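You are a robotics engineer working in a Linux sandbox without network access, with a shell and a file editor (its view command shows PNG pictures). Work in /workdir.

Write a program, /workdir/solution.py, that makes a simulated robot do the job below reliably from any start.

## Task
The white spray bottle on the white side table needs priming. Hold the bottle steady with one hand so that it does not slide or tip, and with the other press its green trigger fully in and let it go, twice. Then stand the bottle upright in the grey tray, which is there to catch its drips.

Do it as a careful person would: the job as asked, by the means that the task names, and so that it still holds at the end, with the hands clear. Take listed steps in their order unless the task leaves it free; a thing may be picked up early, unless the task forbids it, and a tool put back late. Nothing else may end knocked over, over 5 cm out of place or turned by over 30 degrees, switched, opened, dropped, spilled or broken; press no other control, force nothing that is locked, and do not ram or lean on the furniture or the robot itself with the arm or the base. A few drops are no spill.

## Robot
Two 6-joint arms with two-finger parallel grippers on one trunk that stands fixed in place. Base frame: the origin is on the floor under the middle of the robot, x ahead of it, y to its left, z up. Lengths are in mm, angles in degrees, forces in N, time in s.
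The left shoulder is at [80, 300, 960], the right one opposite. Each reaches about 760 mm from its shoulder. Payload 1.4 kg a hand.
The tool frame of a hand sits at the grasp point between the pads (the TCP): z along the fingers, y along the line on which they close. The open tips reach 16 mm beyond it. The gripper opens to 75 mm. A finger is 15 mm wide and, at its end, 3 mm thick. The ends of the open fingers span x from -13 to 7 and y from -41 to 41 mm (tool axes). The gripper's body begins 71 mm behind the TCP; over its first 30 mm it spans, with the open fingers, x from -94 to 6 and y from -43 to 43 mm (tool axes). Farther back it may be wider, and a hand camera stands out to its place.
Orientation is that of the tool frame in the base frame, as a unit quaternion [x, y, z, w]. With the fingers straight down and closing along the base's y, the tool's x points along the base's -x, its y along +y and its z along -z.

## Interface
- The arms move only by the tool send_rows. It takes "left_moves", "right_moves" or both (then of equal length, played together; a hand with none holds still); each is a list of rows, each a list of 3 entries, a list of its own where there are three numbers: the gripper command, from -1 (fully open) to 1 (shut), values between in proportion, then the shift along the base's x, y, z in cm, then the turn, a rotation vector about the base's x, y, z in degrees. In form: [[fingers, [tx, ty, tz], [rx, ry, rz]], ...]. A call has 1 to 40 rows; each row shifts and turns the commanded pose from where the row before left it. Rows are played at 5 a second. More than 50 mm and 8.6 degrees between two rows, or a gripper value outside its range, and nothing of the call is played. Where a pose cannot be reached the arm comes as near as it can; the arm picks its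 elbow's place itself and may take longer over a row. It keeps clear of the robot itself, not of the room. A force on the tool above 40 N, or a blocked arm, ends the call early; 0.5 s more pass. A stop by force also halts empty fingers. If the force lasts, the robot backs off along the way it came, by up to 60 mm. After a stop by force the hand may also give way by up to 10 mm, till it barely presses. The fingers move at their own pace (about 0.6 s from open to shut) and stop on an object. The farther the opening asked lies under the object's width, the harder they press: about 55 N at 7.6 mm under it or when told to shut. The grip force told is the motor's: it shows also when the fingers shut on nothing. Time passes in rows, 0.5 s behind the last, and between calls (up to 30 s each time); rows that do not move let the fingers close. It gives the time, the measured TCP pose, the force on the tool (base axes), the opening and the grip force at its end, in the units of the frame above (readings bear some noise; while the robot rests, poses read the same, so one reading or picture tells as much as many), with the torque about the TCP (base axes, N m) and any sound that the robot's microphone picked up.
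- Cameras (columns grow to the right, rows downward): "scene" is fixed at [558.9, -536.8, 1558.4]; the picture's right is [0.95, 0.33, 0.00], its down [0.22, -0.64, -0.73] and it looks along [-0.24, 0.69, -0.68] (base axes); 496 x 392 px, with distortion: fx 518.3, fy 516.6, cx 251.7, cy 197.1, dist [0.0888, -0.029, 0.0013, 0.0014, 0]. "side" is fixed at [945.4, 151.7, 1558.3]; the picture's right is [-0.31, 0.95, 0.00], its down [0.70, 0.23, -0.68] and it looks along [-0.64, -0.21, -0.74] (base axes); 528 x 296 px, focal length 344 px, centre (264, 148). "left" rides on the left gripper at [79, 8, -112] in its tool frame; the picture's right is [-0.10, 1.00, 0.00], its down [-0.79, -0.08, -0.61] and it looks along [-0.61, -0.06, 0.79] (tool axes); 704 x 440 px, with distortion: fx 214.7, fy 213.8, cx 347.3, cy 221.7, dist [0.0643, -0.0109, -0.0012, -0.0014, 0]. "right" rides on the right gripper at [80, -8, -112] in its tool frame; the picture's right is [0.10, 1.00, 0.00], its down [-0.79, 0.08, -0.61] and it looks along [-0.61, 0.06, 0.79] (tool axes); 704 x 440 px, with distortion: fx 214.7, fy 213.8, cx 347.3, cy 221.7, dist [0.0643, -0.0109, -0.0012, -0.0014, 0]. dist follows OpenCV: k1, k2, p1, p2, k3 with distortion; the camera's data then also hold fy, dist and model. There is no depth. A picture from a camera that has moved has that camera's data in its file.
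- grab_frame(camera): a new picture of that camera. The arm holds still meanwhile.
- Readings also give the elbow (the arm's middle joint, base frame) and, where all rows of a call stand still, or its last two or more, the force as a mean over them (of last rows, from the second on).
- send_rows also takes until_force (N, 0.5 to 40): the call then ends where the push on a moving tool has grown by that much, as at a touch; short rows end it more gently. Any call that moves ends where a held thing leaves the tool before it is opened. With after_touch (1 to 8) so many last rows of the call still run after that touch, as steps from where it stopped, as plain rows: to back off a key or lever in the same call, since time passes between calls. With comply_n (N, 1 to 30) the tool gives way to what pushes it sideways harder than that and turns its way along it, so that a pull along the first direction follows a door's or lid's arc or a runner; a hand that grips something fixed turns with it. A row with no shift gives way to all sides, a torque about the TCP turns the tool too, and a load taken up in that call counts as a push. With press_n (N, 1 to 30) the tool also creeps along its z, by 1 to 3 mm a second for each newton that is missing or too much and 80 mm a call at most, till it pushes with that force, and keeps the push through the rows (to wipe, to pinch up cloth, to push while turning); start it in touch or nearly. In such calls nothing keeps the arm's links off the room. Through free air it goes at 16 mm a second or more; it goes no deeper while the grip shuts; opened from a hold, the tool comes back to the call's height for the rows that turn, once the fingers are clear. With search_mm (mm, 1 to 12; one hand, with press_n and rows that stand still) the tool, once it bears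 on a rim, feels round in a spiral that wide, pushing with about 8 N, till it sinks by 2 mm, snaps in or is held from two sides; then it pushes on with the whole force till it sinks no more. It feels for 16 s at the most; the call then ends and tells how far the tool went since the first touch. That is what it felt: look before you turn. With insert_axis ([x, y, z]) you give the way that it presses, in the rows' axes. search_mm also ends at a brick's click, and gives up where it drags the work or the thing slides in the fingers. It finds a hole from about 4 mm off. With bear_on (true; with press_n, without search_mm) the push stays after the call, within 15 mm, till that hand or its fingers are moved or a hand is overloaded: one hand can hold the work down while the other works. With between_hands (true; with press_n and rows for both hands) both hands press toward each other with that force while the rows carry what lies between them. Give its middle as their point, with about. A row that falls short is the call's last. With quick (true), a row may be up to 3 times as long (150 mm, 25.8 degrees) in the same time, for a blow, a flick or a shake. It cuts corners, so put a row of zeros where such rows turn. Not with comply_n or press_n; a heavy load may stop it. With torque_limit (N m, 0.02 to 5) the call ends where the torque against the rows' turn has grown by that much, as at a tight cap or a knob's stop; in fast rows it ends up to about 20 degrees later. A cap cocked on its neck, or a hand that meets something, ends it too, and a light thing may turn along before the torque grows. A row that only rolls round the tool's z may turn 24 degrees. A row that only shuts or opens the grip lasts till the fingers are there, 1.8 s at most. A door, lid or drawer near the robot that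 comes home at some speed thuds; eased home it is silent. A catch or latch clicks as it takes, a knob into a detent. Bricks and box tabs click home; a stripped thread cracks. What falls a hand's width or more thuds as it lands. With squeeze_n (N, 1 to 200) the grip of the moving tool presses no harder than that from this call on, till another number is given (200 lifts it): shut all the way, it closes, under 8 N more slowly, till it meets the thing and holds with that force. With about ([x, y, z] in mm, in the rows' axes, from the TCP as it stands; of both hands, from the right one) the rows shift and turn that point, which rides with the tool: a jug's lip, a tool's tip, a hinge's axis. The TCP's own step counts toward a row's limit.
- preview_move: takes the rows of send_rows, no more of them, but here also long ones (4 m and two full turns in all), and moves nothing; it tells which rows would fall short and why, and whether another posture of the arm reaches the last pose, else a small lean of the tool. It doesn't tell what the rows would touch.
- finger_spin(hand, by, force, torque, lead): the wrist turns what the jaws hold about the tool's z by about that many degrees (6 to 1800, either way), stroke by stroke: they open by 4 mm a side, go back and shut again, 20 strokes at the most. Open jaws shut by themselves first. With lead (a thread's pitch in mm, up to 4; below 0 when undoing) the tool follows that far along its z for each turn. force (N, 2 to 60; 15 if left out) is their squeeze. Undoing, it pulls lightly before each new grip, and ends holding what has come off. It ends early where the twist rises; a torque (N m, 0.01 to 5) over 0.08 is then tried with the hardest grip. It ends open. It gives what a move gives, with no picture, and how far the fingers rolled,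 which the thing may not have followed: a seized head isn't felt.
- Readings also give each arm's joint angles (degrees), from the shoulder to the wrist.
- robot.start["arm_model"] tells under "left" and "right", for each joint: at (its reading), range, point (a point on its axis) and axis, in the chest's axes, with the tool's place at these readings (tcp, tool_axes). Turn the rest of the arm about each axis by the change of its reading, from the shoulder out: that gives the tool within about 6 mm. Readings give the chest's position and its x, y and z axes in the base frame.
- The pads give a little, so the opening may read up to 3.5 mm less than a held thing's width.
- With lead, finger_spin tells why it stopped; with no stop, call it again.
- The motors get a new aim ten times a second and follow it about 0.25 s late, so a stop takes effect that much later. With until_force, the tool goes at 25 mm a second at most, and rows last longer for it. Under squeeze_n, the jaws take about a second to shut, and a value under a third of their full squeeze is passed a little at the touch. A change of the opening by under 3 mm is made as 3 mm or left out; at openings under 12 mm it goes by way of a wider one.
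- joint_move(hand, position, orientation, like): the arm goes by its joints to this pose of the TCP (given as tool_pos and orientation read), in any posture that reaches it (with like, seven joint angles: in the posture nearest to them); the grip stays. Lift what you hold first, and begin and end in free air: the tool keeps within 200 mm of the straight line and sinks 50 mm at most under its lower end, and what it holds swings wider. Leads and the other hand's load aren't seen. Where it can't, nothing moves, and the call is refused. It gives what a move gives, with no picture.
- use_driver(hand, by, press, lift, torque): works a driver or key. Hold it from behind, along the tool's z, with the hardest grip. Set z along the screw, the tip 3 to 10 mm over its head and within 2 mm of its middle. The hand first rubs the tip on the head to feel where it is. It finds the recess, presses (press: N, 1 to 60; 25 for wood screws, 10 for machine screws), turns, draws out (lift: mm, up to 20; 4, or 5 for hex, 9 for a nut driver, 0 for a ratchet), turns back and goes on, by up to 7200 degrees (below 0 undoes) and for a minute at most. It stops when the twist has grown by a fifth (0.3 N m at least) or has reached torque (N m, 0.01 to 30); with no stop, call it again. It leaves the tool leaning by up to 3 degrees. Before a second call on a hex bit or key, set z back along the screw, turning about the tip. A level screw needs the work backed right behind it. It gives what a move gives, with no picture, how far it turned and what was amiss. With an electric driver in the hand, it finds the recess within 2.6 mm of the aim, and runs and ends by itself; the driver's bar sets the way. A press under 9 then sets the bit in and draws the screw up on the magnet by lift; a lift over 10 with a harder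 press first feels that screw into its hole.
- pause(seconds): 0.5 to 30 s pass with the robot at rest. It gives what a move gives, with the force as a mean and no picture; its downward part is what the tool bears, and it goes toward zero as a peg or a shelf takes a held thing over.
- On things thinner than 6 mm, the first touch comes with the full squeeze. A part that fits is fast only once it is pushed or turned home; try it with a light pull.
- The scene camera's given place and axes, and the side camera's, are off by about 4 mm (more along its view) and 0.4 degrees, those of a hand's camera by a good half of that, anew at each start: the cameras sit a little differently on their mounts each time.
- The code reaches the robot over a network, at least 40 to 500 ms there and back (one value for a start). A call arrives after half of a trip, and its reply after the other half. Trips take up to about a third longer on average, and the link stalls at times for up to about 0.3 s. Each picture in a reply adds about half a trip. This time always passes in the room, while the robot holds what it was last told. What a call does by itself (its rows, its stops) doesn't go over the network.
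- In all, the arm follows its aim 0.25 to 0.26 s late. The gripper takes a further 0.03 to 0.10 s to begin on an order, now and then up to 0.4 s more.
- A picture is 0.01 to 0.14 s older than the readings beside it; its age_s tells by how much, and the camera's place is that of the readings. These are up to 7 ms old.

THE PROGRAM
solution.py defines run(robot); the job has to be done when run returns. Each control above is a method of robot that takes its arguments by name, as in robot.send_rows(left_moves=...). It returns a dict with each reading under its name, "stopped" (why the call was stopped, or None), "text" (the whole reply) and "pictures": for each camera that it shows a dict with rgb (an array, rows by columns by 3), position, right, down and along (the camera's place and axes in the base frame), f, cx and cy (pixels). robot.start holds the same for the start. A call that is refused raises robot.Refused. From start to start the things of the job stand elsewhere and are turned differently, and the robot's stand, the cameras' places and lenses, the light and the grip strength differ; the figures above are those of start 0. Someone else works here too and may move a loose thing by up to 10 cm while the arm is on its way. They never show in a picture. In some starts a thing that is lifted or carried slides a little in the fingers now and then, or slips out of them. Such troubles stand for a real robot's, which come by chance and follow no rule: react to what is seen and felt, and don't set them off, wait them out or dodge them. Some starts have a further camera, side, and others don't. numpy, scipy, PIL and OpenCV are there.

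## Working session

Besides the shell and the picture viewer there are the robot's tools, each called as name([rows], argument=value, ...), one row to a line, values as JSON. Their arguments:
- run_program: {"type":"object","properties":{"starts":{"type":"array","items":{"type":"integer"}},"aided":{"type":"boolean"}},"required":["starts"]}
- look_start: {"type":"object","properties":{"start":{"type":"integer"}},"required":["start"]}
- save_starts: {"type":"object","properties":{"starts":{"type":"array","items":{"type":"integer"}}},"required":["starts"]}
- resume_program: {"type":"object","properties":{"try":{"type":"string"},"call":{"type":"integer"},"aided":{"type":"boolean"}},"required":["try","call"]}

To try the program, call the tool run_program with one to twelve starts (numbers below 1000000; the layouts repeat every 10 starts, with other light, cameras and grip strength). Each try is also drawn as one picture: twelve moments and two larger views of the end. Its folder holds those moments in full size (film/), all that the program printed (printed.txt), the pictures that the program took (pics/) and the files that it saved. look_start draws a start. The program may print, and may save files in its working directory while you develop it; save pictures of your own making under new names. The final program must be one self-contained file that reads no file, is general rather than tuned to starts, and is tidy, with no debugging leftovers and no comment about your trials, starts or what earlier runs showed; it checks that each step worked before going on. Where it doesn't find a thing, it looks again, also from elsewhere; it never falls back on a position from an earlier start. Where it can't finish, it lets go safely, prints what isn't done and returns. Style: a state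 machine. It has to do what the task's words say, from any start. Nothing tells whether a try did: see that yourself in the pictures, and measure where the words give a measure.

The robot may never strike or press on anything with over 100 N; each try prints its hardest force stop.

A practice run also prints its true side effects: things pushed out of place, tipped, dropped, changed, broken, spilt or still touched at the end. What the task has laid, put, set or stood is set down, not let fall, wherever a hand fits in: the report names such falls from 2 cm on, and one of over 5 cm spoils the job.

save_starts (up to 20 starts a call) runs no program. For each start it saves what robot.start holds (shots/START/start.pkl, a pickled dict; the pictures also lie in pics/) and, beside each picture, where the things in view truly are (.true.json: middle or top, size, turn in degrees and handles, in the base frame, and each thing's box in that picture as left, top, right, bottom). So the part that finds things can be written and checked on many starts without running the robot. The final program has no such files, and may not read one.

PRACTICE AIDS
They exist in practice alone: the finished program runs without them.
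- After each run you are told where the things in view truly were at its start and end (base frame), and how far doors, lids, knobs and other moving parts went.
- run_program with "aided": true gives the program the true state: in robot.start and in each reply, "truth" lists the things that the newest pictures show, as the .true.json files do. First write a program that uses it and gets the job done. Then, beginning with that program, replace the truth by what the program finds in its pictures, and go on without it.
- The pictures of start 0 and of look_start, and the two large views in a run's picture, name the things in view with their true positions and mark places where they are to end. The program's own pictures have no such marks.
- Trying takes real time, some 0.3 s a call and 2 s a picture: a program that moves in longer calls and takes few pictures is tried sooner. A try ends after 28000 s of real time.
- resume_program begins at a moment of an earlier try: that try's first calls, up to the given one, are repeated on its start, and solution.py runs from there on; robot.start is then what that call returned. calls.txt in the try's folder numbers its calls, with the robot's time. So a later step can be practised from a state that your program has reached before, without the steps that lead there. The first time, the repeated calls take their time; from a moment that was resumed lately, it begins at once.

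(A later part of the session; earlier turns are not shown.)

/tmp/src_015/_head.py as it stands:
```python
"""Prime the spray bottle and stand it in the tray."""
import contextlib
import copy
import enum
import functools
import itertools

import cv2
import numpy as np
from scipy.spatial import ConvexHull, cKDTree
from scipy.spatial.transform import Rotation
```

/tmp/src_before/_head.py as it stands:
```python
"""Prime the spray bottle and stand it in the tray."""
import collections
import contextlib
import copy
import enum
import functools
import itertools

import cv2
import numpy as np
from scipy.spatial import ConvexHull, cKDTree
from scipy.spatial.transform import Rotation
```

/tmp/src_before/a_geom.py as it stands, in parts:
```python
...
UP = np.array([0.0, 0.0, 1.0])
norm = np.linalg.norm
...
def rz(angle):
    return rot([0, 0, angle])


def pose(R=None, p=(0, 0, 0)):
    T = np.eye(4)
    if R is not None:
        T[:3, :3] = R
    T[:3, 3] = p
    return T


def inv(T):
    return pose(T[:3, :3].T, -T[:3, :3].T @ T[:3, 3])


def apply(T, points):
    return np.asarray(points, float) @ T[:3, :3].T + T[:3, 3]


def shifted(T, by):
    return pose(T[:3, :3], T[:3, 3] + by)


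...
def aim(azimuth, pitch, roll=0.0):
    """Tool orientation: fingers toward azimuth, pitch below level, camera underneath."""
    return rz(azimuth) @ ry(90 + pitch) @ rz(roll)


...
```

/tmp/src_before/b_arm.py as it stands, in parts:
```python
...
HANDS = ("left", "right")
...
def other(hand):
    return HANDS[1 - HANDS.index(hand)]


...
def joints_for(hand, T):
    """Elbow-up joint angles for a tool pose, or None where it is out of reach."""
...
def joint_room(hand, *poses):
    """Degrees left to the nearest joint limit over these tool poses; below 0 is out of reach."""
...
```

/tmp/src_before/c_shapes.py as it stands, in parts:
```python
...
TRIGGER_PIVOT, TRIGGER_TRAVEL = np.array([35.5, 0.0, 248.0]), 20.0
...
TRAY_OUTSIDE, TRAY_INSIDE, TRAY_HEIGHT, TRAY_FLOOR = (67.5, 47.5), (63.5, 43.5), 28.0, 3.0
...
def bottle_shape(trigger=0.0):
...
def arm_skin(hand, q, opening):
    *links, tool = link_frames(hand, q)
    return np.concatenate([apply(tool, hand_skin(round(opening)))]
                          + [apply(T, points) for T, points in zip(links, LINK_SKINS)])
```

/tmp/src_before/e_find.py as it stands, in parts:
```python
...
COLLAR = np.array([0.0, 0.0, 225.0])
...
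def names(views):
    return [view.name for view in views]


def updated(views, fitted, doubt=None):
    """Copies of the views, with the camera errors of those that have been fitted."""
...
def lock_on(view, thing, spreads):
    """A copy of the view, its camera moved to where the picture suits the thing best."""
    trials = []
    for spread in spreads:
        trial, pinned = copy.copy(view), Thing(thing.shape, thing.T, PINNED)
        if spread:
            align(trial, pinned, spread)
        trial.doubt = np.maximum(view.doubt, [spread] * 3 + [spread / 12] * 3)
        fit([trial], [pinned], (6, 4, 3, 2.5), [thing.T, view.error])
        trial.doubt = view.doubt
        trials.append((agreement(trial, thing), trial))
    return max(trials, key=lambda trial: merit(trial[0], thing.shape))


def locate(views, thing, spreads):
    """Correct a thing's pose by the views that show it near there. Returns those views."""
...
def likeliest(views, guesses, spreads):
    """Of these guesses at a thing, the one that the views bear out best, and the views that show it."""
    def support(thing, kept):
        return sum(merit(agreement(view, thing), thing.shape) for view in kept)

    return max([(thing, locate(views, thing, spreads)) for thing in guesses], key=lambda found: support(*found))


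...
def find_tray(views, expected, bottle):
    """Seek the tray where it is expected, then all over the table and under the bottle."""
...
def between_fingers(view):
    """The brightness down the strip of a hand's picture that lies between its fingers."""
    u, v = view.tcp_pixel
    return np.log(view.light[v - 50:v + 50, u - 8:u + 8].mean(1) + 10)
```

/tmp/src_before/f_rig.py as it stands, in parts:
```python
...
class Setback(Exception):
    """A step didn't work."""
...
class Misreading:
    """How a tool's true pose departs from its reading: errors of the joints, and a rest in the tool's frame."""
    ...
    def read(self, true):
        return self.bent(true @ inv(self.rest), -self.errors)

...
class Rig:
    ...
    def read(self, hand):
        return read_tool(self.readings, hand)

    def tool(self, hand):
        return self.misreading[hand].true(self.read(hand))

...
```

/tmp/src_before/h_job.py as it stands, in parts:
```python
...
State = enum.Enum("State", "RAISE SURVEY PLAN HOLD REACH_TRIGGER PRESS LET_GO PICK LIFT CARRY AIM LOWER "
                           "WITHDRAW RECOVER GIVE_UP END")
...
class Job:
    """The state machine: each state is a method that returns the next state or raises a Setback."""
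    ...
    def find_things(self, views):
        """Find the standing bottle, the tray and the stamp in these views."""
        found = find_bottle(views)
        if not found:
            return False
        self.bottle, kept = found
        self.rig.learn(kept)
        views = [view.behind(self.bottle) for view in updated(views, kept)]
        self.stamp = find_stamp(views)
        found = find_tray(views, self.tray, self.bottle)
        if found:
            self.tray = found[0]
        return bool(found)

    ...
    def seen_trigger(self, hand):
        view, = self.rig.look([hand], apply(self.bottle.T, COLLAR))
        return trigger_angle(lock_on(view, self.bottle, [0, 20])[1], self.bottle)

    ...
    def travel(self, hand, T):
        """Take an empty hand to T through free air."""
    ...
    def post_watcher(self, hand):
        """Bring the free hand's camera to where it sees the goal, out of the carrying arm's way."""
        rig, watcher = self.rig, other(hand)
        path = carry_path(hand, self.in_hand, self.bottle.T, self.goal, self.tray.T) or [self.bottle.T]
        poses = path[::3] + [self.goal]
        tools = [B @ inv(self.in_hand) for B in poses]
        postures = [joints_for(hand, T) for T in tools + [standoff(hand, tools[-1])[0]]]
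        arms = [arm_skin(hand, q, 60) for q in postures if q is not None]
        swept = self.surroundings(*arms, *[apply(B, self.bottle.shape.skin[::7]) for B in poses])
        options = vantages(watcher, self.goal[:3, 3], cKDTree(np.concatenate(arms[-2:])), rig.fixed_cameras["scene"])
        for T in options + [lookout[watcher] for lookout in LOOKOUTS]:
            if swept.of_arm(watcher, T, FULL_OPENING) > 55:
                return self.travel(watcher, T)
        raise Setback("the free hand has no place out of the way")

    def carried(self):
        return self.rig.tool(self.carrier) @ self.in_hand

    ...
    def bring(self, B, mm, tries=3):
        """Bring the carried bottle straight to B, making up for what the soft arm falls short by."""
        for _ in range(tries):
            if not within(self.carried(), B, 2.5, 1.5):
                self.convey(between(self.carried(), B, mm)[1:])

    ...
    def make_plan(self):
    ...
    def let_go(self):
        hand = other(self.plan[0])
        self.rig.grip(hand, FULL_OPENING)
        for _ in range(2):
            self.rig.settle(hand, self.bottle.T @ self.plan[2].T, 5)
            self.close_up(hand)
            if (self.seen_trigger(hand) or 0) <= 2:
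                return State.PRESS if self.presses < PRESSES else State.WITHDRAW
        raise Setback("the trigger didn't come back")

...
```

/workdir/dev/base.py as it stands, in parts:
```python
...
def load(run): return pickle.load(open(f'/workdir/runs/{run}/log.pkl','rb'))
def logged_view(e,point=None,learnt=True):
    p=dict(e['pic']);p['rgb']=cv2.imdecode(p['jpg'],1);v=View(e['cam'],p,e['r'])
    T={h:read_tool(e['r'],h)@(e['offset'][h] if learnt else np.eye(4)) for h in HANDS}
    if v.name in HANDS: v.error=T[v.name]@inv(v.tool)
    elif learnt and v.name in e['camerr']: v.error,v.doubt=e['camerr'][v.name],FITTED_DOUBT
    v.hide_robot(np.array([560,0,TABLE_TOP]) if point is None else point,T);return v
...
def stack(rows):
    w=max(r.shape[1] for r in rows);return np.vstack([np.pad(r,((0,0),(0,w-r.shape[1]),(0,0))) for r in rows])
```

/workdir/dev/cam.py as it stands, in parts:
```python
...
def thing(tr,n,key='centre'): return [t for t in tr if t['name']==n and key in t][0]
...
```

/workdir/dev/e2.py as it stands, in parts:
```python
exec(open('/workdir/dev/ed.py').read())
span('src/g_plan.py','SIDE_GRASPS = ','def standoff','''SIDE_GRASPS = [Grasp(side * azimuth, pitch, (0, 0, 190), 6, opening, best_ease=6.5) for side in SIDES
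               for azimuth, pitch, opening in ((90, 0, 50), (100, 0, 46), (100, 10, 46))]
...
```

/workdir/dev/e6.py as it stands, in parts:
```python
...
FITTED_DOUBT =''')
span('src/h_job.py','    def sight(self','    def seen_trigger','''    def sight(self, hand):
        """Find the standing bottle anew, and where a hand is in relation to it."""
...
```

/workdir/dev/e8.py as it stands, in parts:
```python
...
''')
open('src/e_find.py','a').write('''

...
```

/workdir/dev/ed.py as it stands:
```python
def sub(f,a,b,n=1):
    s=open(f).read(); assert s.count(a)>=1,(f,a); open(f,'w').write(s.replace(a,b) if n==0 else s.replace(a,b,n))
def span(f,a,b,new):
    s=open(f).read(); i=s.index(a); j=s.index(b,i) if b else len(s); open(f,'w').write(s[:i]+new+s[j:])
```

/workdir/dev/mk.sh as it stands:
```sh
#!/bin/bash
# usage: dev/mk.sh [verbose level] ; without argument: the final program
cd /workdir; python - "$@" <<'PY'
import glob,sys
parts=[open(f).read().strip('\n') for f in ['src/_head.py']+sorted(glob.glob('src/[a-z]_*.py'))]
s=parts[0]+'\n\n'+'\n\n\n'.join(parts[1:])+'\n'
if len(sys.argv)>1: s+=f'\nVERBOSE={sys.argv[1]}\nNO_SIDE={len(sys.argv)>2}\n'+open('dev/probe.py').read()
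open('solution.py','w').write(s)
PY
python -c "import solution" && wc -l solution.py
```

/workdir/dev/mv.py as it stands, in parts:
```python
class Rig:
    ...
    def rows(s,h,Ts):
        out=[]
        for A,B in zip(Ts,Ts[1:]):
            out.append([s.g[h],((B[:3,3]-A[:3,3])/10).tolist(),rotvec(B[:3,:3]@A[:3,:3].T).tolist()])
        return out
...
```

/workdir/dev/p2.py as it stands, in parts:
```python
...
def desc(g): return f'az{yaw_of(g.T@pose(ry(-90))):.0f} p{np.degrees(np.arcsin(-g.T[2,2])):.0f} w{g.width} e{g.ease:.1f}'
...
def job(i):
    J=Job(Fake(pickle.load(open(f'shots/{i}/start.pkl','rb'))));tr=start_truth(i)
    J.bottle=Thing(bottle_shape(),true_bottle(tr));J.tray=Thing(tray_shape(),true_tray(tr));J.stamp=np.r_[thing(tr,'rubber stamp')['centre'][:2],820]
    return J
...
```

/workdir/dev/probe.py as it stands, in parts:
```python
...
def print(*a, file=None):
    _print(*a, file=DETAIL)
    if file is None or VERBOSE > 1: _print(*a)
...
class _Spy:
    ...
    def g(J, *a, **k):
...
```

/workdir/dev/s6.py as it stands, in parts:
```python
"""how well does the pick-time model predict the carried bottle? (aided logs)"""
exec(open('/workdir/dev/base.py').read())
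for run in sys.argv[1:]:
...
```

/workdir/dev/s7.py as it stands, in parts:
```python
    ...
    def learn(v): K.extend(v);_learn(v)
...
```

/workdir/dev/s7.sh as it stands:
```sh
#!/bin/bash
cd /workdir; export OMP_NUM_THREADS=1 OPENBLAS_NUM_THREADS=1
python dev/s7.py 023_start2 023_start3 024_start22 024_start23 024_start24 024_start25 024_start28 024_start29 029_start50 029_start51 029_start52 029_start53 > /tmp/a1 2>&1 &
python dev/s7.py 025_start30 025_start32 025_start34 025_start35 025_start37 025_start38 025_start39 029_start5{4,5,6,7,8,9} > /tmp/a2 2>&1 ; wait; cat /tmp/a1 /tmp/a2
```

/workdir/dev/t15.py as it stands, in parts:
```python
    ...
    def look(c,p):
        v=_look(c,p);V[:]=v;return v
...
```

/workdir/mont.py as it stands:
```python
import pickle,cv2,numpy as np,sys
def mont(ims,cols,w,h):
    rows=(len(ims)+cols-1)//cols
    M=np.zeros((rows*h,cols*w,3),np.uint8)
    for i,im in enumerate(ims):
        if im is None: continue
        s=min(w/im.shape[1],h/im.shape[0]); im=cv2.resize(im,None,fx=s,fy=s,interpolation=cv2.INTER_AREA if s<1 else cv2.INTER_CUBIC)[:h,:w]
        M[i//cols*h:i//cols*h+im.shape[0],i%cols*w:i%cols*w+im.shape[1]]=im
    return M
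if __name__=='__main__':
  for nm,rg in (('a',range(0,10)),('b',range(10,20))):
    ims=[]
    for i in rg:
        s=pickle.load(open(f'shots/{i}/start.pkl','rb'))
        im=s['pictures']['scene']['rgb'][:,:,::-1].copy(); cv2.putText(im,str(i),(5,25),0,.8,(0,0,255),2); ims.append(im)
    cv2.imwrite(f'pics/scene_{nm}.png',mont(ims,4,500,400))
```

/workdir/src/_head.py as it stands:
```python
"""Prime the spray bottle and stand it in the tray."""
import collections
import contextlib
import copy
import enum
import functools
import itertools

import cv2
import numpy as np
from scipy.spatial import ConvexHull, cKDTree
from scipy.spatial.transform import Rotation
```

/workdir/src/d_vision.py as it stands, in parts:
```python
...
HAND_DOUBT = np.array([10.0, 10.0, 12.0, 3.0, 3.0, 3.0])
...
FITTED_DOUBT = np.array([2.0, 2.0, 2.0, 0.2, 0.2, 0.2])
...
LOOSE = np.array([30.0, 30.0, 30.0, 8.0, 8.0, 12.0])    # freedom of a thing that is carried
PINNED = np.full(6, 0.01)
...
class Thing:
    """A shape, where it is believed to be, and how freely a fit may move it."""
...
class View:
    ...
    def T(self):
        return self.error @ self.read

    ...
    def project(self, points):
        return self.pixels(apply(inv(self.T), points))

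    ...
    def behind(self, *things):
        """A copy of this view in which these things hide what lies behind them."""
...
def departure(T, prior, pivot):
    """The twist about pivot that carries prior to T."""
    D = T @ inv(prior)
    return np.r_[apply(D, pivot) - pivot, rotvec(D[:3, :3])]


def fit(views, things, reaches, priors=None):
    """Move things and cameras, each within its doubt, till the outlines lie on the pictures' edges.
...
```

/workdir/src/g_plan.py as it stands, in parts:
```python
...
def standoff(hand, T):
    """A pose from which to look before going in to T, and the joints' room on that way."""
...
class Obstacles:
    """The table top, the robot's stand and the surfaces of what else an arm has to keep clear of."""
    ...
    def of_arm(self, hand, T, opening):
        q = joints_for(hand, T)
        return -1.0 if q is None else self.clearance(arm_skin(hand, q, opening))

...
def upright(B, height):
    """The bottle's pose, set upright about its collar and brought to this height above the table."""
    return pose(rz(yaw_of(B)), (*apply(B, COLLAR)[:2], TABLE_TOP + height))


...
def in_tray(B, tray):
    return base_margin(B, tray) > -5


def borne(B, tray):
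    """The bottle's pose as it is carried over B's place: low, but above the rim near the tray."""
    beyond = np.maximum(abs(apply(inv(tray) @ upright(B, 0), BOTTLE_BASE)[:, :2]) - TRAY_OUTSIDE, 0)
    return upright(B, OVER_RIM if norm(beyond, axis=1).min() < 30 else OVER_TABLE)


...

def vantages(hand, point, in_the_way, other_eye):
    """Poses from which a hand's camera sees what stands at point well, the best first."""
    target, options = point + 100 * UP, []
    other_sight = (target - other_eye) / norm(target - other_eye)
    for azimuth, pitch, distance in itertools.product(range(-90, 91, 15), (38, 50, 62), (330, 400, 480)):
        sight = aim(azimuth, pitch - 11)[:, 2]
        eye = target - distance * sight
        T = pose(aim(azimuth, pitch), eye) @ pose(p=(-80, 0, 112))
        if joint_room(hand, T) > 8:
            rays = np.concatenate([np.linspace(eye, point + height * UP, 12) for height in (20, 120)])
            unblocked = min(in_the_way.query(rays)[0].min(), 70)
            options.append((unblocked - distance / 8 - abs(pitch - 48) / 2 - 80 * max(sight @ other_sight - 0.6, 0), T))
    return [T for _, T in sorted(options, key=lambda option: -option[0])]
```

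```bash
cd /workdir; cat > /tmp/v1.py <<'E'
GRIPPED=np.array(eval(os.environ.get('GR','[12,12,8,3,3,5]')),float)
def watch(self, may_have_dropped=False):
    rig, hand = self.rig, self.carrier
    *views, own = rig.look([*rig.fixed_cameras, other(hand), hand], self.carried()[:3, 3])
    self.grip_picture = between_fingers(own)
    expected = rig.tool(hand) @ self.as_gripped
    poses = [self.carried(), expected] + [upright(self.carried(), height) for height in (0, TRAY_HEIGHT)] * may_have_dropped
    guesses = [Thing(bottle_shape(), B, LOOSE if may_have_dropped else GRIPPED) for B in poses]
    found = find_tray([view.behind(*guesses) for view in views], self.tray, guesses[0])
    tray, tray_views = found or (self.tray, [])
    bottle, bottle_views = likeliest(updated(views, tray_views, FITTED_DOUBT), guesses, [0, 30])
    if not bottle_views:
        return False
    views = [view for view in views if view.name in names(tray_views + bottle_views)]
    things = [bottle] + [tray] * bool(tray_views)
    fitted = updated(views, tray_views + bottle_views)
    fit(fitted, things, (3, 2.5, 2.5), [bottle.T if may_have_dropped else expected] + [thing.T for thing in things[1:]] + [view.error for view in views])
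    rig.learn(fitted)
    self.bottle, self.tray, self.in_hand = bottle, tray, inv(rig.tool(hand)) @ bottle.T
    return bool(tray_views)
Job.watch=watch
_survey=Job.survey
def survey(self):
    self.rig.misreading = {hand: Misreading(hand) for hand in HANDS}
    return _survey(self)
Job.survey=survey
E
PATCH=/tmp/v1.py dev/s7.sh
```

```text
23/2 s1 s1 t3 t2 t2 t2 t(-1,0,1) l(-2,-1,0)-C s(-1,-0,-2)
23/3 s2 s1 t1 t2 l1 s1 t1 t3 t4 t(-1,-0,-1) t(-0,-1,0) l(0,1,-1) s(1,2,-3)
24/22 s6-C s4-C t2 t3 t4 t(-3,1,2)-C t(-4,1,0)-C t(-3,2,2)-C l(-4,1,1)-C s(-0,-1,-3)
24/23 s2-C s2-C t2 t1 l1 s1 t3 t2 t2 t(-1,1,-1) t(-1,0,-1) l(-0,0,-1) s(-1,1,-3)
24/24 s1 s2 s3 t1 t2 t1 t(-0,1,-1) t(-0,0,-1) t(-0,0,-0) l(0,0,-1)-S s(-2,1,-3)
24/25 s0 s0 t1 t1 t(0,1,0) l(0,0,1) s(-1,1,-2)
24/28 s1 s0 t1 t1 l1 s1 t1 t(-0,0,-1) t(-1,1,-1) t(-1,1,-1) l(-0,0,-1) s(-1,2,-3)
24/29 s4-C s1-C t3-C t2-C t2-C t3-C t(-0,3,2)-CS l(0,5,3)-CS s(0,1,-3)
29/50 s s t t l s t t t t t r t t t t l s t t t t l(1,-1,1) s(0,-0,-3)-L
29/51 s t t t t l s s t t t t t l(-1,-1,-2) s(-0,-1,-2)
29/52 s s t t t l(-2,0,-0) s(-1,0,-3)
29/53 s s t t l s t t t t t t t t t l(-5,-13,3) s(1,-1,-3)
watch rms [1.8 2.8 1.3] max [ 5.5 13.2  2.7] n 28 fails 0 cpu 145
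25/30 s7 s2 t2 t2 t1 l2 s3 t2 t1 t(0,-0,-1) t(-0,-1,-2) t(-0,-1,-1) l(0,-0,-1) s(0,-1,-3)
25/32 s1 s1 t1 t1 t(-2,-2,1) l(-1,-1,1) s(0,0,-2)
25/34 s1 s3 s3 s3 t4 s2 t4 t3 t(-1,2,1) t(-1,2,0) l(-1,0,-1) s(-2,5,-3)
25/35 s8-C s6-C s5-C t22 t25 s3 t2 t6 t(-0,2,0) t(-0,2,0) l(-0,3,1) s(-3,-1,-4)
25/37 s2 r1 l1 s2 s1 t5 t3 t7 t(0,-0,1) t(-0,0,0) l(1,0,-0) s(12,-2,-2)
25/38 s2 s1 t3 t2 t2 t3 t3 t(-1,-2,-2) t(-1,-2,-3) l(-0,1,-1) s(2,-1,-4)
25/39 s2 s2 r1 l1 s1 t2 t1 t2 t(0,1,-0)-C t(-1,2,1)-C l(-1,2,0)-C s(1,1,-4)
29/54 s s t t t t l(0,-0,-2) s(-1,1,-3)
29/55 s s t t t t l(-0,2,2) s(0,-2,-3)
29/56 s s t t l s s t t-S t t t l(-1,1,-0) s(-0,-1,-4)
29/57 s t t l s s t t t l(2,2,1)-S s(0,3,0)
29/58 s s t t l s t t t t l(-5,2,0) s(-0,1,-2)
29/59 s s t t t t l(1,-1,-1) s(-0,-1,-3)
watch rms [1.2 1.5 1.1] max [5.2 2.7 2.5] n 27 fails 0 cpu 130
```

```bash
cd /workdir; python - <<'E'
exec(open('/workdir/dev/base.py').read())
L=load('029_start53');rows=[]
for cam,S in (('side',7),('scene',4)):
    ims=[]
    for e in L:
        if e['n']>=245 and e['cam']==cam:
            v=logged_view(e);c=v.project(np.array([715,110,900.]));im=cv2.imdecode(e['pic']['jpg'],1)[...,::-1]
            r=300//S;x,y=np.round(c).astype(int);im=np.pad(im,((200,200),(200,200),(0,0)))[200+y-int(1.3*r):200+y+int(1.3*r),200+x-int(.6*r):200+x+int(.6*r)]
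            im=cv2.resize(im,None,fx=S,fy=S,interpolation=cv2.INTER_CUBIC);cv2.putText(im,str(e['n']),(5,20),0,.7,(0,0,255),2);ims.append(im);print(cam,v.T[:3,3])
    rows.append(np.hstack(ims))
cv2.imwrite('pics/t.png',stack(rows))
E
```

```text
side [   66.1 -1046.4  2062.8]
side [   66.1 -1046.4  2062.8]
side [   66.1 -1046.4  2062.9]
side [   66.2 -1046.1  2063.2]
scene [ 170.1  342.6 1651.3]
scene [ 170.1  342.7 1651.4]
scene [ 170.2  342.7 1651.4]
scene [ 170.1  342.4 1651.6]
```

View /workdir/pics/t.png

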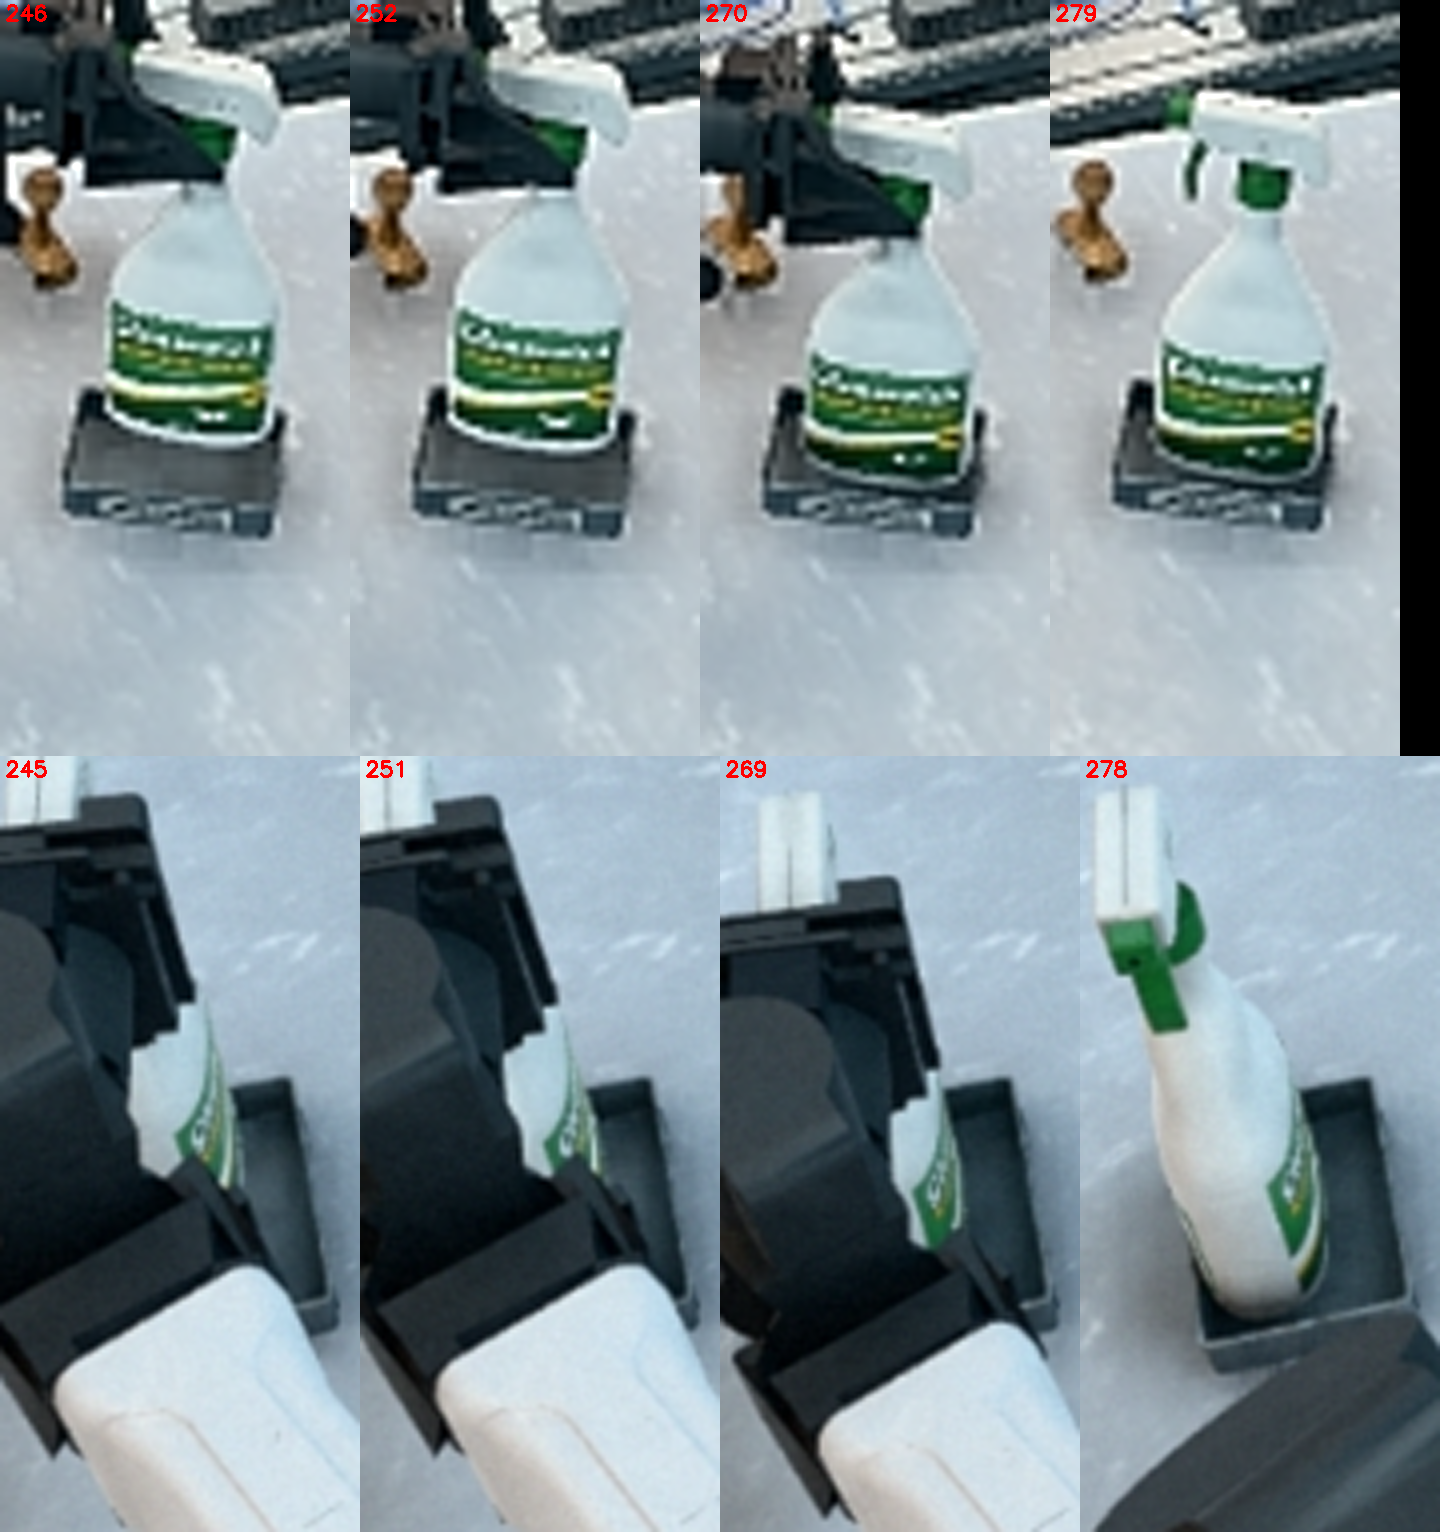

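```bash
cd /workdir; cat > dev/q11.py <<'E'
exec(open('/workdir/dev/p2.py').read().split("if __name__")[0])
import glob
for f in sorted(glob.glob('shots/*/start.pkl'),key=lambda f:int(f.split('/')[1])):
    s=pickle.load(open(f,'rb'));print(f.split('/')[1],{k:(np.round(p['position']),round(p['f'])) for k,p in s['pictures'].items() if k not in HANDS})
J=job(3);J.presses=2;J.bottle.T=pose(rz(-170),(549,34,820));J.make_plan();h,g,D=J.plan;print(h,desc(g),D[:3,3])
arm=cKDTree(np.r_[arm_skin(h,joints_for(h,D@g.T),60),arm_skin(h,joints_for(h,standoff(h,D@g.T)[0]),60)])
point=D[:3,3];target=point+100*UP
for az in range(-90,91,15):
    o=''
    for pitch,dist in itertools.product((38,50,62),(330,400,480)):
        sight=aim(az,pitch-11)[:,2];eye=target-dist*sight;T=pose(aim(az,pitch),eye)@pose(p=(-80,0,112))
        if joint_room(other(h),T)>8:
            rays=np.concatenate([np.linspace(eye,point+height*UP,12) for height in (20,120)])
            o+=f' p{pitch}/d{dist}:{arm.query(rays)[0].min():.0f},c{Obstacles(arm.data).of_arm(other(h),T,75):.0f}'
    print(az,o)
E
python dev/q11.py
```

```text
0 {'scene': (array([ 559., -537., 1558.]), 518), 'side': (array([ 945.,  152., 1558.]), 344)}
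1 {'scene': (array([   1., -353., 1665.]), 518), 'side': (array([ 752., 1278., 1777.]), 407)}
2 {'scene': (array([ 289.,  440., 1640.]), 427), 'side': (array([ 836.,  332., 2074.]), 407)}
3 {'scene': (array([  56., -596., 1884.]), 518), 'side': (array([ 292.,   -1., 1780.]), 313)}
4 {'scene': (array([ 815., 1251., 1781.]), 518), 'side': (array([ 530.,  201., 1752.]), 407)}
5 {'scene': (array([ 956., -342., 1511.]), 439), 'side': (array([ 228.,   65., 1778.]), 384)}
6 {'scene': (array([ 1976., -1686.,  2347.]), 518), 'side': (array([ 155.,  114., 1741.]), 394)}
7 {'scene': (array([ -94., -342., 1596.]), 518), 'side': (array([ 515.,  189., 1752.]), 407)}
8 {'scene': (array([ 216., -522., 1575.]), 446), 'side': (array([ 508.,  300., 1746.]), 407)}
9 {'scene': (array([ 200.,  501., 1570.]), 390), 'side': (array([ 171.,  173., 2110.]), 407)}
10 {'scene': (array([ 866.,  418., 1484.]), 491), 'side': (array([ 121.,  118., 1729.]), 407)}
11 {'scene': (array([ 958., -249., 1419.]), 518), 'side': (array([ 442.,  212., 1778.]), 377)}
12 {'scene': (array([ 968.,  507., 1451.]), 518), 'side': (array([ 345.,  223., 1761.]), 407)}
13 {'scene': (array([ 222., -431., 1619.]), 363), 'side': (array([  55.,  -16., 2067.]), 407)}
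14 {'scene': (array([ 717.,  409., 1601.]), 518), 'side': (array([ 477., -510., 1601.]), 407)}
15 {'scene': (array([1934., -972., 2014.]), 518), 'side': (array([ 309.,   90., 1793.]), 377)}
16 {'scene': (array([ 1458., -1470.,  1994.]), 518), 'side': (array([ 230.,  -70., 1771.]), 280)}
17 {'scene': (array([-120., -442., 1507.]), 518), 'side': (array([ 917.,  257., 1453.]), 407)}
18 {'scene': (array([ 181., -425., 1639.]), 451), 'side': (array([ 802., -497., 1514.]), 388)}
19 {'scene': (array([ 330.,  583., 1545.]), 407), 'side': (array([ 212., -534., 1545.]), 336)}
left az180 p-0 w30 e7.0 [711. 109. 823.]
-90 
-75 
-60 
-45 
-30 
-15 
0 
15 
30  p38/d400:49,c60 p38/d480:46,c60
45  p38/d480:54,c60
60 
75 
90 
```

```bash
cd /workdir; python - <<'E'
import glob,re,collections
P=collections.Counter();G=collections.Counter()
for f in sorted(glob.glob('runs/02[3-9]_start*/detail.txt')):
    L=open(f).read().split('\n');o=''
    for i,l in enumerate(L):
        if l.startswith('   angle'):
            a=l.split()[1]
            if ' press B' in L[i+1] or 'PRESS' in L[i+1]:
                w=re.findall(r'w([\d.]+) f([\d.]+)',L[i+1]);P[a]+=1;o+=f' P{a}{w[-1] if w else "!"}'
            else: G[a]+=1;o+=f' g{a}'
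    if '029' in f or '026' in f: print(f[5:16],o)
print(P,G)
E
```

```text
026_start40  P20.0('50.8', '55.2') g0.0 P18.0('50.5', '55.5') g0.0
026_start41  P20.0('47.6', '50.4') g0.0 P20.0('46.9', '46.6') g0.0
026_start42  P20.0('40.3', '20.0') g0.0 P20.0('40.3', '25.3') g0.0
026_start43  P20.0('47.2', '51.6') g0.0 P20.0('47.5', '52.9') g0.0
026_start44  P20.0('50.7', '53.9') g0.0 P20.0('48.3', '54.3') g0.0
026_start45  P20.0('48.6', '53.2') g0.0 P20.0('48.9', '53.2') g0.0
026_start46  P20.0('47.6', '54.7') g0.0 P20.0('47.2', '56.0') g0.0
026_start47  P20.0('47.9', '58.8') g0.0 P20.0('49.5', '60.1') g0.0
026_start48  P20.0('50.5', '58.0') g0.0 P20.0('50.5', '57.8') g0.0
026_start49  P20.0('47.5', '54.1') g0.0 P20.0('46.4', '48.2') g0.0
029_start50  P18.0('47.6', '52.3') g2.0 P18.0('47.4', '54.6') g4.0 g4.0
029_start51  P20.0('48.2', '52.6') g0.0 P20.0('47.7', '52.1') g0.0
029_start52  P20.0('50.0', '51.2') g0.0 P20.0('49.8', '51.2') g0.0
029_start53  P20.0('47.6', '53.5') g0.0 P20.0('47.8', '55.9') g0.0
029_start54  P20.0('48.8', '54.0') g0.0 P20.0('48.8', '54.2') g0.0
029_start55  P20.0('48.0', '52.8') g0.0 P20.0('47.0', '47.8') g0.0
029_start56  P20.0('48.0', '58.4') g0.0 P20.0('47.2', '52.6') g0.0
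029_start57  P20.0('49.3', '59.5') g0.0 P20.0('48.0', '59.9') g0.0
029_start58  P18.0('50.8', '57.9') g0.0 P20.0('51.1', '57.4') g0.0
029_start59  P20.0('47.9', '56.8') g0.0 P20.0('49.7', '57.0') g0.0
Counter({'20.0': 78, '18.0': 8, 'None': 3, '0.0': 2}) Counter({'0.0': 85, '4.0': 2, '2.0': 1})
```

```bash
cd /workdir; python - <<'E'
import sys; sys.path.insert(0,'dev')
from ed import *
sub('src/h_job.py',"(self.seen_trigger(hand) or 0) <= 2:","(self.seen_trigger(hand) or 0) < TRIGGER_TRAVEL / 4:")
span('src/g_plan.py',"def vantages(",None,'''def vantages(hand, point, in_the_way, fixed_eyes):
    """Poses from which a hand's camera sees what stands at point well, and from a new side, the best first."""
    def unblocked(eye):
        rays = np.concatenate([np.linspace(eye, point + height * UP, 40) for height in (20, 120)])
        return min(in_the_way.query(rays, distance_upper_bound=70)[0].min(), 70)

    target, options = point + 100 * UP, []
    fixed_sight = target - max(fixed_eyes, key=unblocked)
    for azimuth, pitch, distance in itertools.product(range(-90, 91, 15), (38, 50, 62), (330, 400, 480)):
        sight = aim(azimuth, pitch - 11)[:, 2]
        eye = target - distance * sight
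        T = pose(aim(azimuth, pitch), eye) @ pose(p=(-80, 0, 112))
        if joint_room(hand, T) > 8:
            alike = max(sight @ fixed_sight / norm(fixed_sight) - 0.6, 0)
            options.append((unblocked(eye) - distance / 8 - abs(pitch - 48) / 2 - 80 * alike, T))
    return [T for _, T in sorted(options, key=lambda option: -option[0])]
''')
sub('src/h_job.py','''cKDTree(np.concatenate(arms[-2:])), rig.fixed_cameras["scene"])''','''cKDTree(np.concatenate(arms[-2:])), rig.fixed_cameras.values())''')
sub('src/h_job.py','''        self.rig.learn(kept)
        views = [view.behind''','''        self.rig.misreading = {hand: Misreading(hand) for hand in HANDS}
        self.rig.learn(kept)
        views = [view.behind''')
sub('src/e_find.py','''    trials = []
    for spread in spreads:
''','''    trials = []
    misreading = 10 + 0.11 * norm(thing.T[:3, 3] + 100 * UP - view.T[:3, 3])
    for spread in spreads + [misreading] * (view.doubt is HAND_DOUBT and misreading > 1.3 * max(spreads)):
''')
E
grep -n "doubt" src/e_find.py src/h_job.py src/f_rig.py | head -30
```

```text
src/e_find.py:53:        miss = sample(nearest, uv) * distance / view.focal[0] / (8 + np.radians(view.doubt[3]) * distance)
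src/e_find.py:115:def updated(views, fitted, doubt=None):
src/e_find.py:120:            view.error, view.doubt = source.error, view.doubt if doubt is None else doubt
src/e_find.py:128:    for spread in spreads + [misreading] * (view.doubt is HAND_DOUBT and misreading > 1.3 * max(spreads)):
src/e_find.py:132:        trial.doubt = np.maximum(view.doubt, [spread] * 3 + [spread / 12] * 3)
src/e_find.py:134:        trial.doubt = view.doubt
src/h_job.py:83:        view.doubt = SIGHTED_HAND_DOUBT
src/f_rig.py:195:                view.error, view.doubt = self.camera_error[name], FITTED_DOUBT
```

```bash
cd /workdir; python - <<'E'
import sys; sys.path.insert(0,'dev')
from ed import *
sub('src/e_find.py','''    trials = []
    misreading = 10 + 0.11 * norm(thing.T[:3, 3] + 100 * UP - view.T[:3, 3])
    for spread in spreads + [misreading] * (view.doubt is HAND_DOUBT and misreading > 1.3 * max(spreads)):
''','''    trials = []
    for spread in spreads:
''')
sub('src/h_job.py','''                return self.travel(watcher, T)
        raise Setback("the free hand has no place out of the way")
''','''                self.travel(watcher, T)
                views = rig.look([watcher], apply(self.bottle.T, COLLAR))
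                return rig.learn(locate(views, Thing(bottle_shape(), self.bottle.T, PINNED), [0, 30, 60]))
        raise Setback("the free hand has no place out of the way")
''')
sub('src/h_job.py','''"""Bring the free hand's camera to where it sees the goal, out of the carrying arm's way."""''',
'''"""Bring the free hand's camera to where it sees the goal, out of the other arm's way, and gauge it there."""''')
E
cat > /tmp/t.py <<'E'
exec(open('/workdir/dev/s1.py').read().split("if __name__")[0])
for run in sorted(glob.glob('/workdir/runs/029_start5*')):
    L=load(os.path.basename(run));out=run[-2:];prev=None
    for k,e in enumerate(L):
        if e['carrier'] and not prev:
            g=[x for x in L[k:k+4] if x['cam']==other(e['carrier'])]
            if g and e['state']=='take_aim':
                x=g[0];B=L[k+4]['B'] if L[k+1]['cam']=='side' else L[k+3]['B']
                for learnt in (True,False):
                    v=logged_view(x,apply(B,COLLAR),learnt);t=time.time();kept=locate([v],Thing(bottle_shape(),B,PINNED),[0,30,60])
                    out+=f' {departure(kept[0].error,np.eye(4),v.pivot)}' if kept else ' none'
                out+=f' {time.time()-t:.1f}s |'
        prev=e['carrier']
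    print(out)
E
python /tmp/t.py
```

```text
50 [ 0.9  0.9 -3.8  0.9  4.   1.3] [ 1.4  1.5 -3.3  1.   3.9  1.1] 0.1s | [-4.2  8.4  2.7  1.   1.5  0.7] [-5.3  6.8  1.6  1.2  1.2  0.8] 0.1s | [-6.2  0.  -5.3 -0.4  2.   0.7] [-5.2 -0.6 -4.8 -0.4  2.2  1. ] 0.1s |
51 [-5.7 -2.5  5.7 -1.4 -0.3  0.8] [-4.5 -2.7  5.5 -1.4 -0.2  0.5] 0.1s | [-0.1 -2.6  6.  -0.9 -1.6 -0. ] [-0.3 -1.4  2.8 -1.3 -1.9 -0.1] 0.1s |
52 [ -1.3   3.9 -11.7   1.8   1.6   1.3] [ -0.7   3.8 -11.6   1.8   1.6   1.1] 0.1s |
53 [-3.   0.4 -0.9 -0.8  2.7  3.2] [-2.7 -0.4  0.4 -0.4  2.7  3.1] 0.1s | [  5.3  -3.4 -19.3   0.5   1.7   2.7] [-0.5  3.  -8.1 -1.   2.2  1.7] 0.1s |
54 [-1.3  2.  -5.7 -0.3  3.   0.2] [-2.5  0.9 -5.2 -0.3  3.  -0.1] 0.1s |
55 [-0.1  4.2 -5.8  3.7  1.8  1.4] [ 0.   4.7 -6.2  3.6  1.9  1.4] 0.1s |
56 [ 1.1 -0.8 -3.5  2.8 -3.  -1.3] [ 1.2  0.3 -4.5  2.4 -2.9 -1.3] 0.1s | [-3.   0.8 -3.5  3.   2.8 -1.4] [-1.   1.1 -1.   2.6  3.  -1.1] 0.1s |
57 [-1.7  1.6  0.7  1.1  0.6 -0.8] [-1.5  2.1  1.3  0.9  0.7 -0.9] 0.1s | [-3.3  0.9 -1.1  1.2  0.8 -0.6] [-2.4  0.2 -1.3  1.2  0.6 -0.1] 0.1s |
58 [ 0.3  2.  14.1 -1.7 -8.  -0.6] [ 0.9  1.  12.9 -1.1 -8.  -0.4] 0.1s | [ 2.7  8.5 -2.5 -0.5 -0.2 -1.9] [ 2.4  8.1 -3.4 -0.6 -0.2 -1.7] 0.1s |
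59 [ -5.2   4.6 -11.6   0.5   2.9   2.7] [-2.7  1.7 -9.7  1.2  3.1  2.2] 0.1s |
```

```bash
cd /workdir; dev/mk.sh 1; cat dev/resume.py; cat dev/x22.py; cat dev/x21.py; grep -n "plan\|survey" runs/029_start55/detail.txt runs/029_start54/detail.txt | cut -c1-150
```

```text
1694 solution.py
"""usage: resume.py TRY CALL experiment.py : builds solution.py = src + restored job + experiment"""
import sys,pickle,glob,numpy as np
tr,call,exp=sys.argv[1],int(sys.argv[2]),sys.argv[3]
L=pickle.load(open(f'/workdir/runs/{tr}/log.pkl','rb'))
e=[x for x in L if x['n']>call][0] if len(sys.argv)>4 else [x for x in L if x['n']<=call][-1]
cams={x['cam']:list(x['pic']['position']) for x in L if x['cam'] in('scene','side')}
def A(x): return 'None' if x is None else f'np.array({np.asarray(x).tolist()})'
parts=[open(f).read().strip('\n') for f in ['src/_head.py']+sorted(glob.glob('src/[a-z]_*.py'))]
s='\n\n\n'.join(parts)+'\nVERBOSE=2\n'+open('dev/probe.py').read()
s+=f'''
def restored(robot):
    spy=_Spy(robot); spy.start=dict(robot.start,pictures={{k:dict(position=v) for k,v in {cams}.items()}})
    J=spy.job=Job(spy); J._st='x'
    J.bottle=Thing(bottle_shape(),{A(e['B'])}); J.tray=Thing(tray_shape(),{A(e['tray'])})
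    for h,O in {{'left':{A(e['offset']['left'])},'right':{A(e['offset']['right'])}}}.items(): J.rig.misreading[h].learn(J.rig.read(h),J.rig.read(h)@O)
    J.rig.camera_error={{{','.join(repr(k)+':'+A(v) for k,v in e['camerr'].items())}}}
    J.in_hand={A(e['in_hand'])}; J.presses=2
    return J
def run(robot):
    J=restored(robot)
    try: experiment(J,J.rig)
    except Exception: print(traceback.format_exc()[-400:]); _tell(J,'end')
    pickle.dump(LOG, open('log.pkl', 'wb'))
'''+open(exp).read()
open('/workdir/solution.py','w').write(s)
def experiment(J,rig):
    P=min(((norm(departure(J.bottle.T@g.T,rig.tool(h),rig.tool(h)[:3,3])),h,g) for h in HANDS for g in TRIGGER_PINCHES),key=lambda x:x[0]);h=P[1];H=other(h)
    hold=min(HOLDS,key=lambda g:norm(departure(J.bottle.T@g.T,rig.tool(H),rig.tool(H)[:3,3])))
    J.plan=(H,hold,P[2]);J.grasps={H:hold,h:P[2]};J.presses=0;rig.opening[H]=0
    _s=rig.settle
    def s(*a):
        n=rig.robot.n;_s(*a);_tell(J,f'   settle x{rig.robot.n-n}')
    rig.settle=s
    for k in range(5):
        J.press();J.let_go()
def experiment(J,rig):
    h='left';R=rig.robot
    def tell(tag):
        r=rig.readings;t=_thing(r.get('truth'),'spray bottle trigger','now')
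        print(tag,'w',rig.width(h),'f',r[h+'_finger_force'],'heard',r.get('heard'),'trig',t and t['now'],'z',r[h+'_tool_pos'],r['stopped'])
    def step(o,shift=(0,0,0)):
        try: rig.grip(h,o,shift)
        except Setback as e: print(e)
        tell(f'to {o}')
    tell('start')
    step(62,J.bottle.T[:3,:3]@PINCH_SHIFT)
    for o in (56,52,49,46,43,46,49,52,56,49,43,62,75,43,75): step(o)
    print(rig.readings['text'])
runs/029_start55/detail.txt:1:#8 10s survey B [442.9 -94.8 819.7] -126 t0.0
runs/029_start55/detail.txt:2:#8 plan right az180/p38/w23 az110/p-0/w30
runs/029_start55/detail.txt:25:#82 101s survey B [441.3 -93.7 819.8] -126 t0.0
runs/029_start55/detail.txt:26:#82 plan right az180/p8/w30 (array([597.6, -83.7, 822.9]), -138)
runs/029_start55/detail.txt:62:#166 171s survey B [598.8 -86.7 820.2] -137 t0.0
runs/029_start54/detail.txt:1:#8 11s survey B [416.6 -94.  819.9] -27 t0.0
runs/029_start54/detail.txt:2:#8 plan left az0/p30/w56 az95/p-0/w30
runs/029_start54/detail.txt:25:#68 102s survey B [416.  -97.3 819.8] -27 t0.0
runs/029_start54/detail.txt:26:#68 plan left az0/p-0/w30 (array([585.5,  33.6, 823.3]), -65)
runs/029_start54/detail.txt:67:#165 205s survey B [583.9  33.8 820.1] -65 t0.0
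```

```bash
cd /workdir; cat > dev/x23.py <<'E'
def experiment(J,rig):
    J.raise_hands=lambda:State.SURVEY
    _l=J.lower;done=[]
    def lower():
        if not done and in_tray(J.goal,J.tray.T):
            done.append(1);J.goal=shifted(J.goal,J.tray.T[:3,:3]@OFF);print('INJECT');J.bring(borne(J.goal,J.tray.T),8)
        return _l()
    J.lower=lower
    J.run()
OFF=np.array([0,24.,0])
E
python dev/resume.py 029_start55 78 dev/x23.py next
```

```text
(no output)
```

resume_program(try="029_start55", call=78, aided=true)

```text
start 55: the program ran to its end; ended at 174 s after 92 calls; force stops 0; side effects: none; picture: runs/030_start55/film.png
truly, at the start (base frame, mm): spray bottle middle [444.0, -97.0, 955.0], turned 53.0 degrees; spray bottle trigger middle [422.0, -126.0, 1045.0], turned to -0.0 degrees (shut 0.0, open 20.0); housing tray top [601.0, -83.0, 823.0], turned 42.0 degrees; housing tray middle [601.0, -83.0, 834.0], turned 42.0 degrees; rubber stamp middle [668.0, 152.0, 859.0], turned -90.0 degrees; workpiece pallet middle [582.0, 590.0, 823.0], turned -90.0 degrees
truly, at the end (base frame, mm): spray bottle middle [584.0, -69.0, 958.0], turned 43.0 degrees; spray bottle trigger middle [557.0, -94.0, 1048.0], turned to -0.0 degrees (shut 0.0, open 20.0); housing tray top [595.0, -77.0, 823.0], turned 43.0 degrees
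truly, parts that move: spray bottle trigger turns from 0 (shut) to 20 (open) degrees: -0 at the start, -0 to 20 on the way, -0 at the end
581.4 -81.8 861. ] B [580.7 -80.1 861.4] -135 t0.2 | true [579.7 -84.4 857. ] -136 t0 | r [ 0.6  0.1 -3.7] [ 1.1 -1.1 -0.7] w32.6 f52.6
#52 141s   bring [599.1 -80.9 861. ] B [599.3 -80.  861.3] -137 t0.2 | true [597.7 -84.5 857. ] -138 t0 | r [ 0.6  0.1 -3.7] [ 1.1 -1.1 -0.7] w32.6 f53.1
#53 141s   bring [600.8 -80.9 861. ] B [599.3 -80.  861.3] -137 t0.2 | true [597.7 -84.5 857. ] -138 t0 | r [ 0.6  0.1 -3.7] [ 1.1 -1.1 -0.7] w32.6 f53.1
#54 141s carry B [599.3 -80.  861.3] -137 t0.2 | true [597.7 -84.5 857. ] -138 t0 | r [ 0.6  0.1 -3.7] [ 1.1 -1.1 -0.7] w32.6 f53.1
#58 141s   watch tray [596.1 -84.3] 43 F[-8.6, -2.2, -10.6] B [593.  -84.6 857.8] -138 t0.1 | true [597.7 -84.5 857. ] -138 t0 | r [-3.9 -0.9  3.3] [-0.2 -1.1 -0.9] w32.6 f53.1
#59 143s   bring [595.9 -84.4 861. ] B [593.7 -83.9 860.2] -138 t0.3 | true [599.7 -83.4 859. ] -137 t0 | r [-3.9 -0.9  3.3] [-0.2 -1.1 -0.9] w32.6 f53.5
#59 143s take_aim B [593.7 -83.9 860.2] -138 t0.3 | true [599.7 -83.4 859. ] -137 t0 | r [-3.9 -0.9  3.3] [-0.2 -1.1 -0.9] w32.6 f53.5
#63 143s   watch tray [595.8 -84.5] 42 F[-7.5, -1.6, -9.6] B [593.6 -84.5 859.6] -138 t0.3 | true [599.7 -83.4 859. ] -137 t0 | r [-4.7 -0.5  3.8] [-0.2 -1.1 -0.9] w32.6 f53.5
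#63 143s take_aim B [593.6 -84.5 859.6] -138 t0.3 | true [599.7 -83.4 859. ] -137 t0 | r [-4.7 -0.5  3.8] [-0.2 -1.1 -0.9] w32.6 f53.5
INJECT
#66 146s   bring [579.3 -66.8 861. ] B [577.5 -67.9 859.6] -137 t0.4 | true [584.7 -67.4 858. ] -137 t1 | r [-4.7 -0.5  3.8] [-0.2 -1.1 -0.9] w32.6 f52.8
#68 148s   bring [579.6 -66.8 849.6] B [578.9 -66.1 851.2] -137 t0.2 | true [583.7 -66.4 851. ] -137 t0 | r [-4.7 -0.5  3.8] [-0.2 -1.1 -0.9] w32.6 f52.7
#73 152s   bring [579.6 -66.8 834.6] B [578.4 -67.6 831.4] -137 t0.4 | true [583.7 -67.4 831. ] -137 t1 | r [-4.7 -0.5  3.8] [-0.2 -1.1 -0.9] w32.6 f53.1
#75 154s   bring [579.6 -66.8 819.6] B [581.8 -66.8 823. ] -137 t0.7 | true [584.7 -66.4 823. ] -137 t1 | r [-4.7 -0.5  3.8] [-0.2 -1.1 -0.9] w32.6 f52.9
#82 156s   watch tray [589.7 -79.2] 43 F[2.6, 0.2, 0.0] B [581.2 -67.4 825. ] -137 t0.7 | true [584.7 -67.4 823. ] -137 t1 | r [-0.8 -0.2  5. ] [ 0.6 -0.5 -0.5] w32.6 f53.3
#82 156s lower B [581.2 -67.4 825. ] -137 t0.7 | true [584.7 -67.4 823. ] -137 t1 | r [-0.8 -0.2  5. ] [ 0.6 -0.5 -0.5] w32.6 f53.3
#87 169s withdraw B [581.2 -67.4 825. ] -137 t0.7 | true [585.7 -67.4 823. ] -137 t0
#92 174s survey B [581.6 -68.9 820.1] -137 t0.0 | true [585.7 -67.4 823. ] -137 t0
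Done: the bottle is primed and stands in the tray.
```

```bash
cd /workdir; sed -i 's/OFF=np.array(\[0,24.,0\])/OFF=np.array([0,34.,0])/' dev/x23.py; sed -i 's/^s=.\\n\\n\\n..join(parts)+.\\nVERBOSE=2/&/' dev/resume.py; python dev/resume.py 029_start55 78 dev/x23.py next
```

```text
(no output)
```

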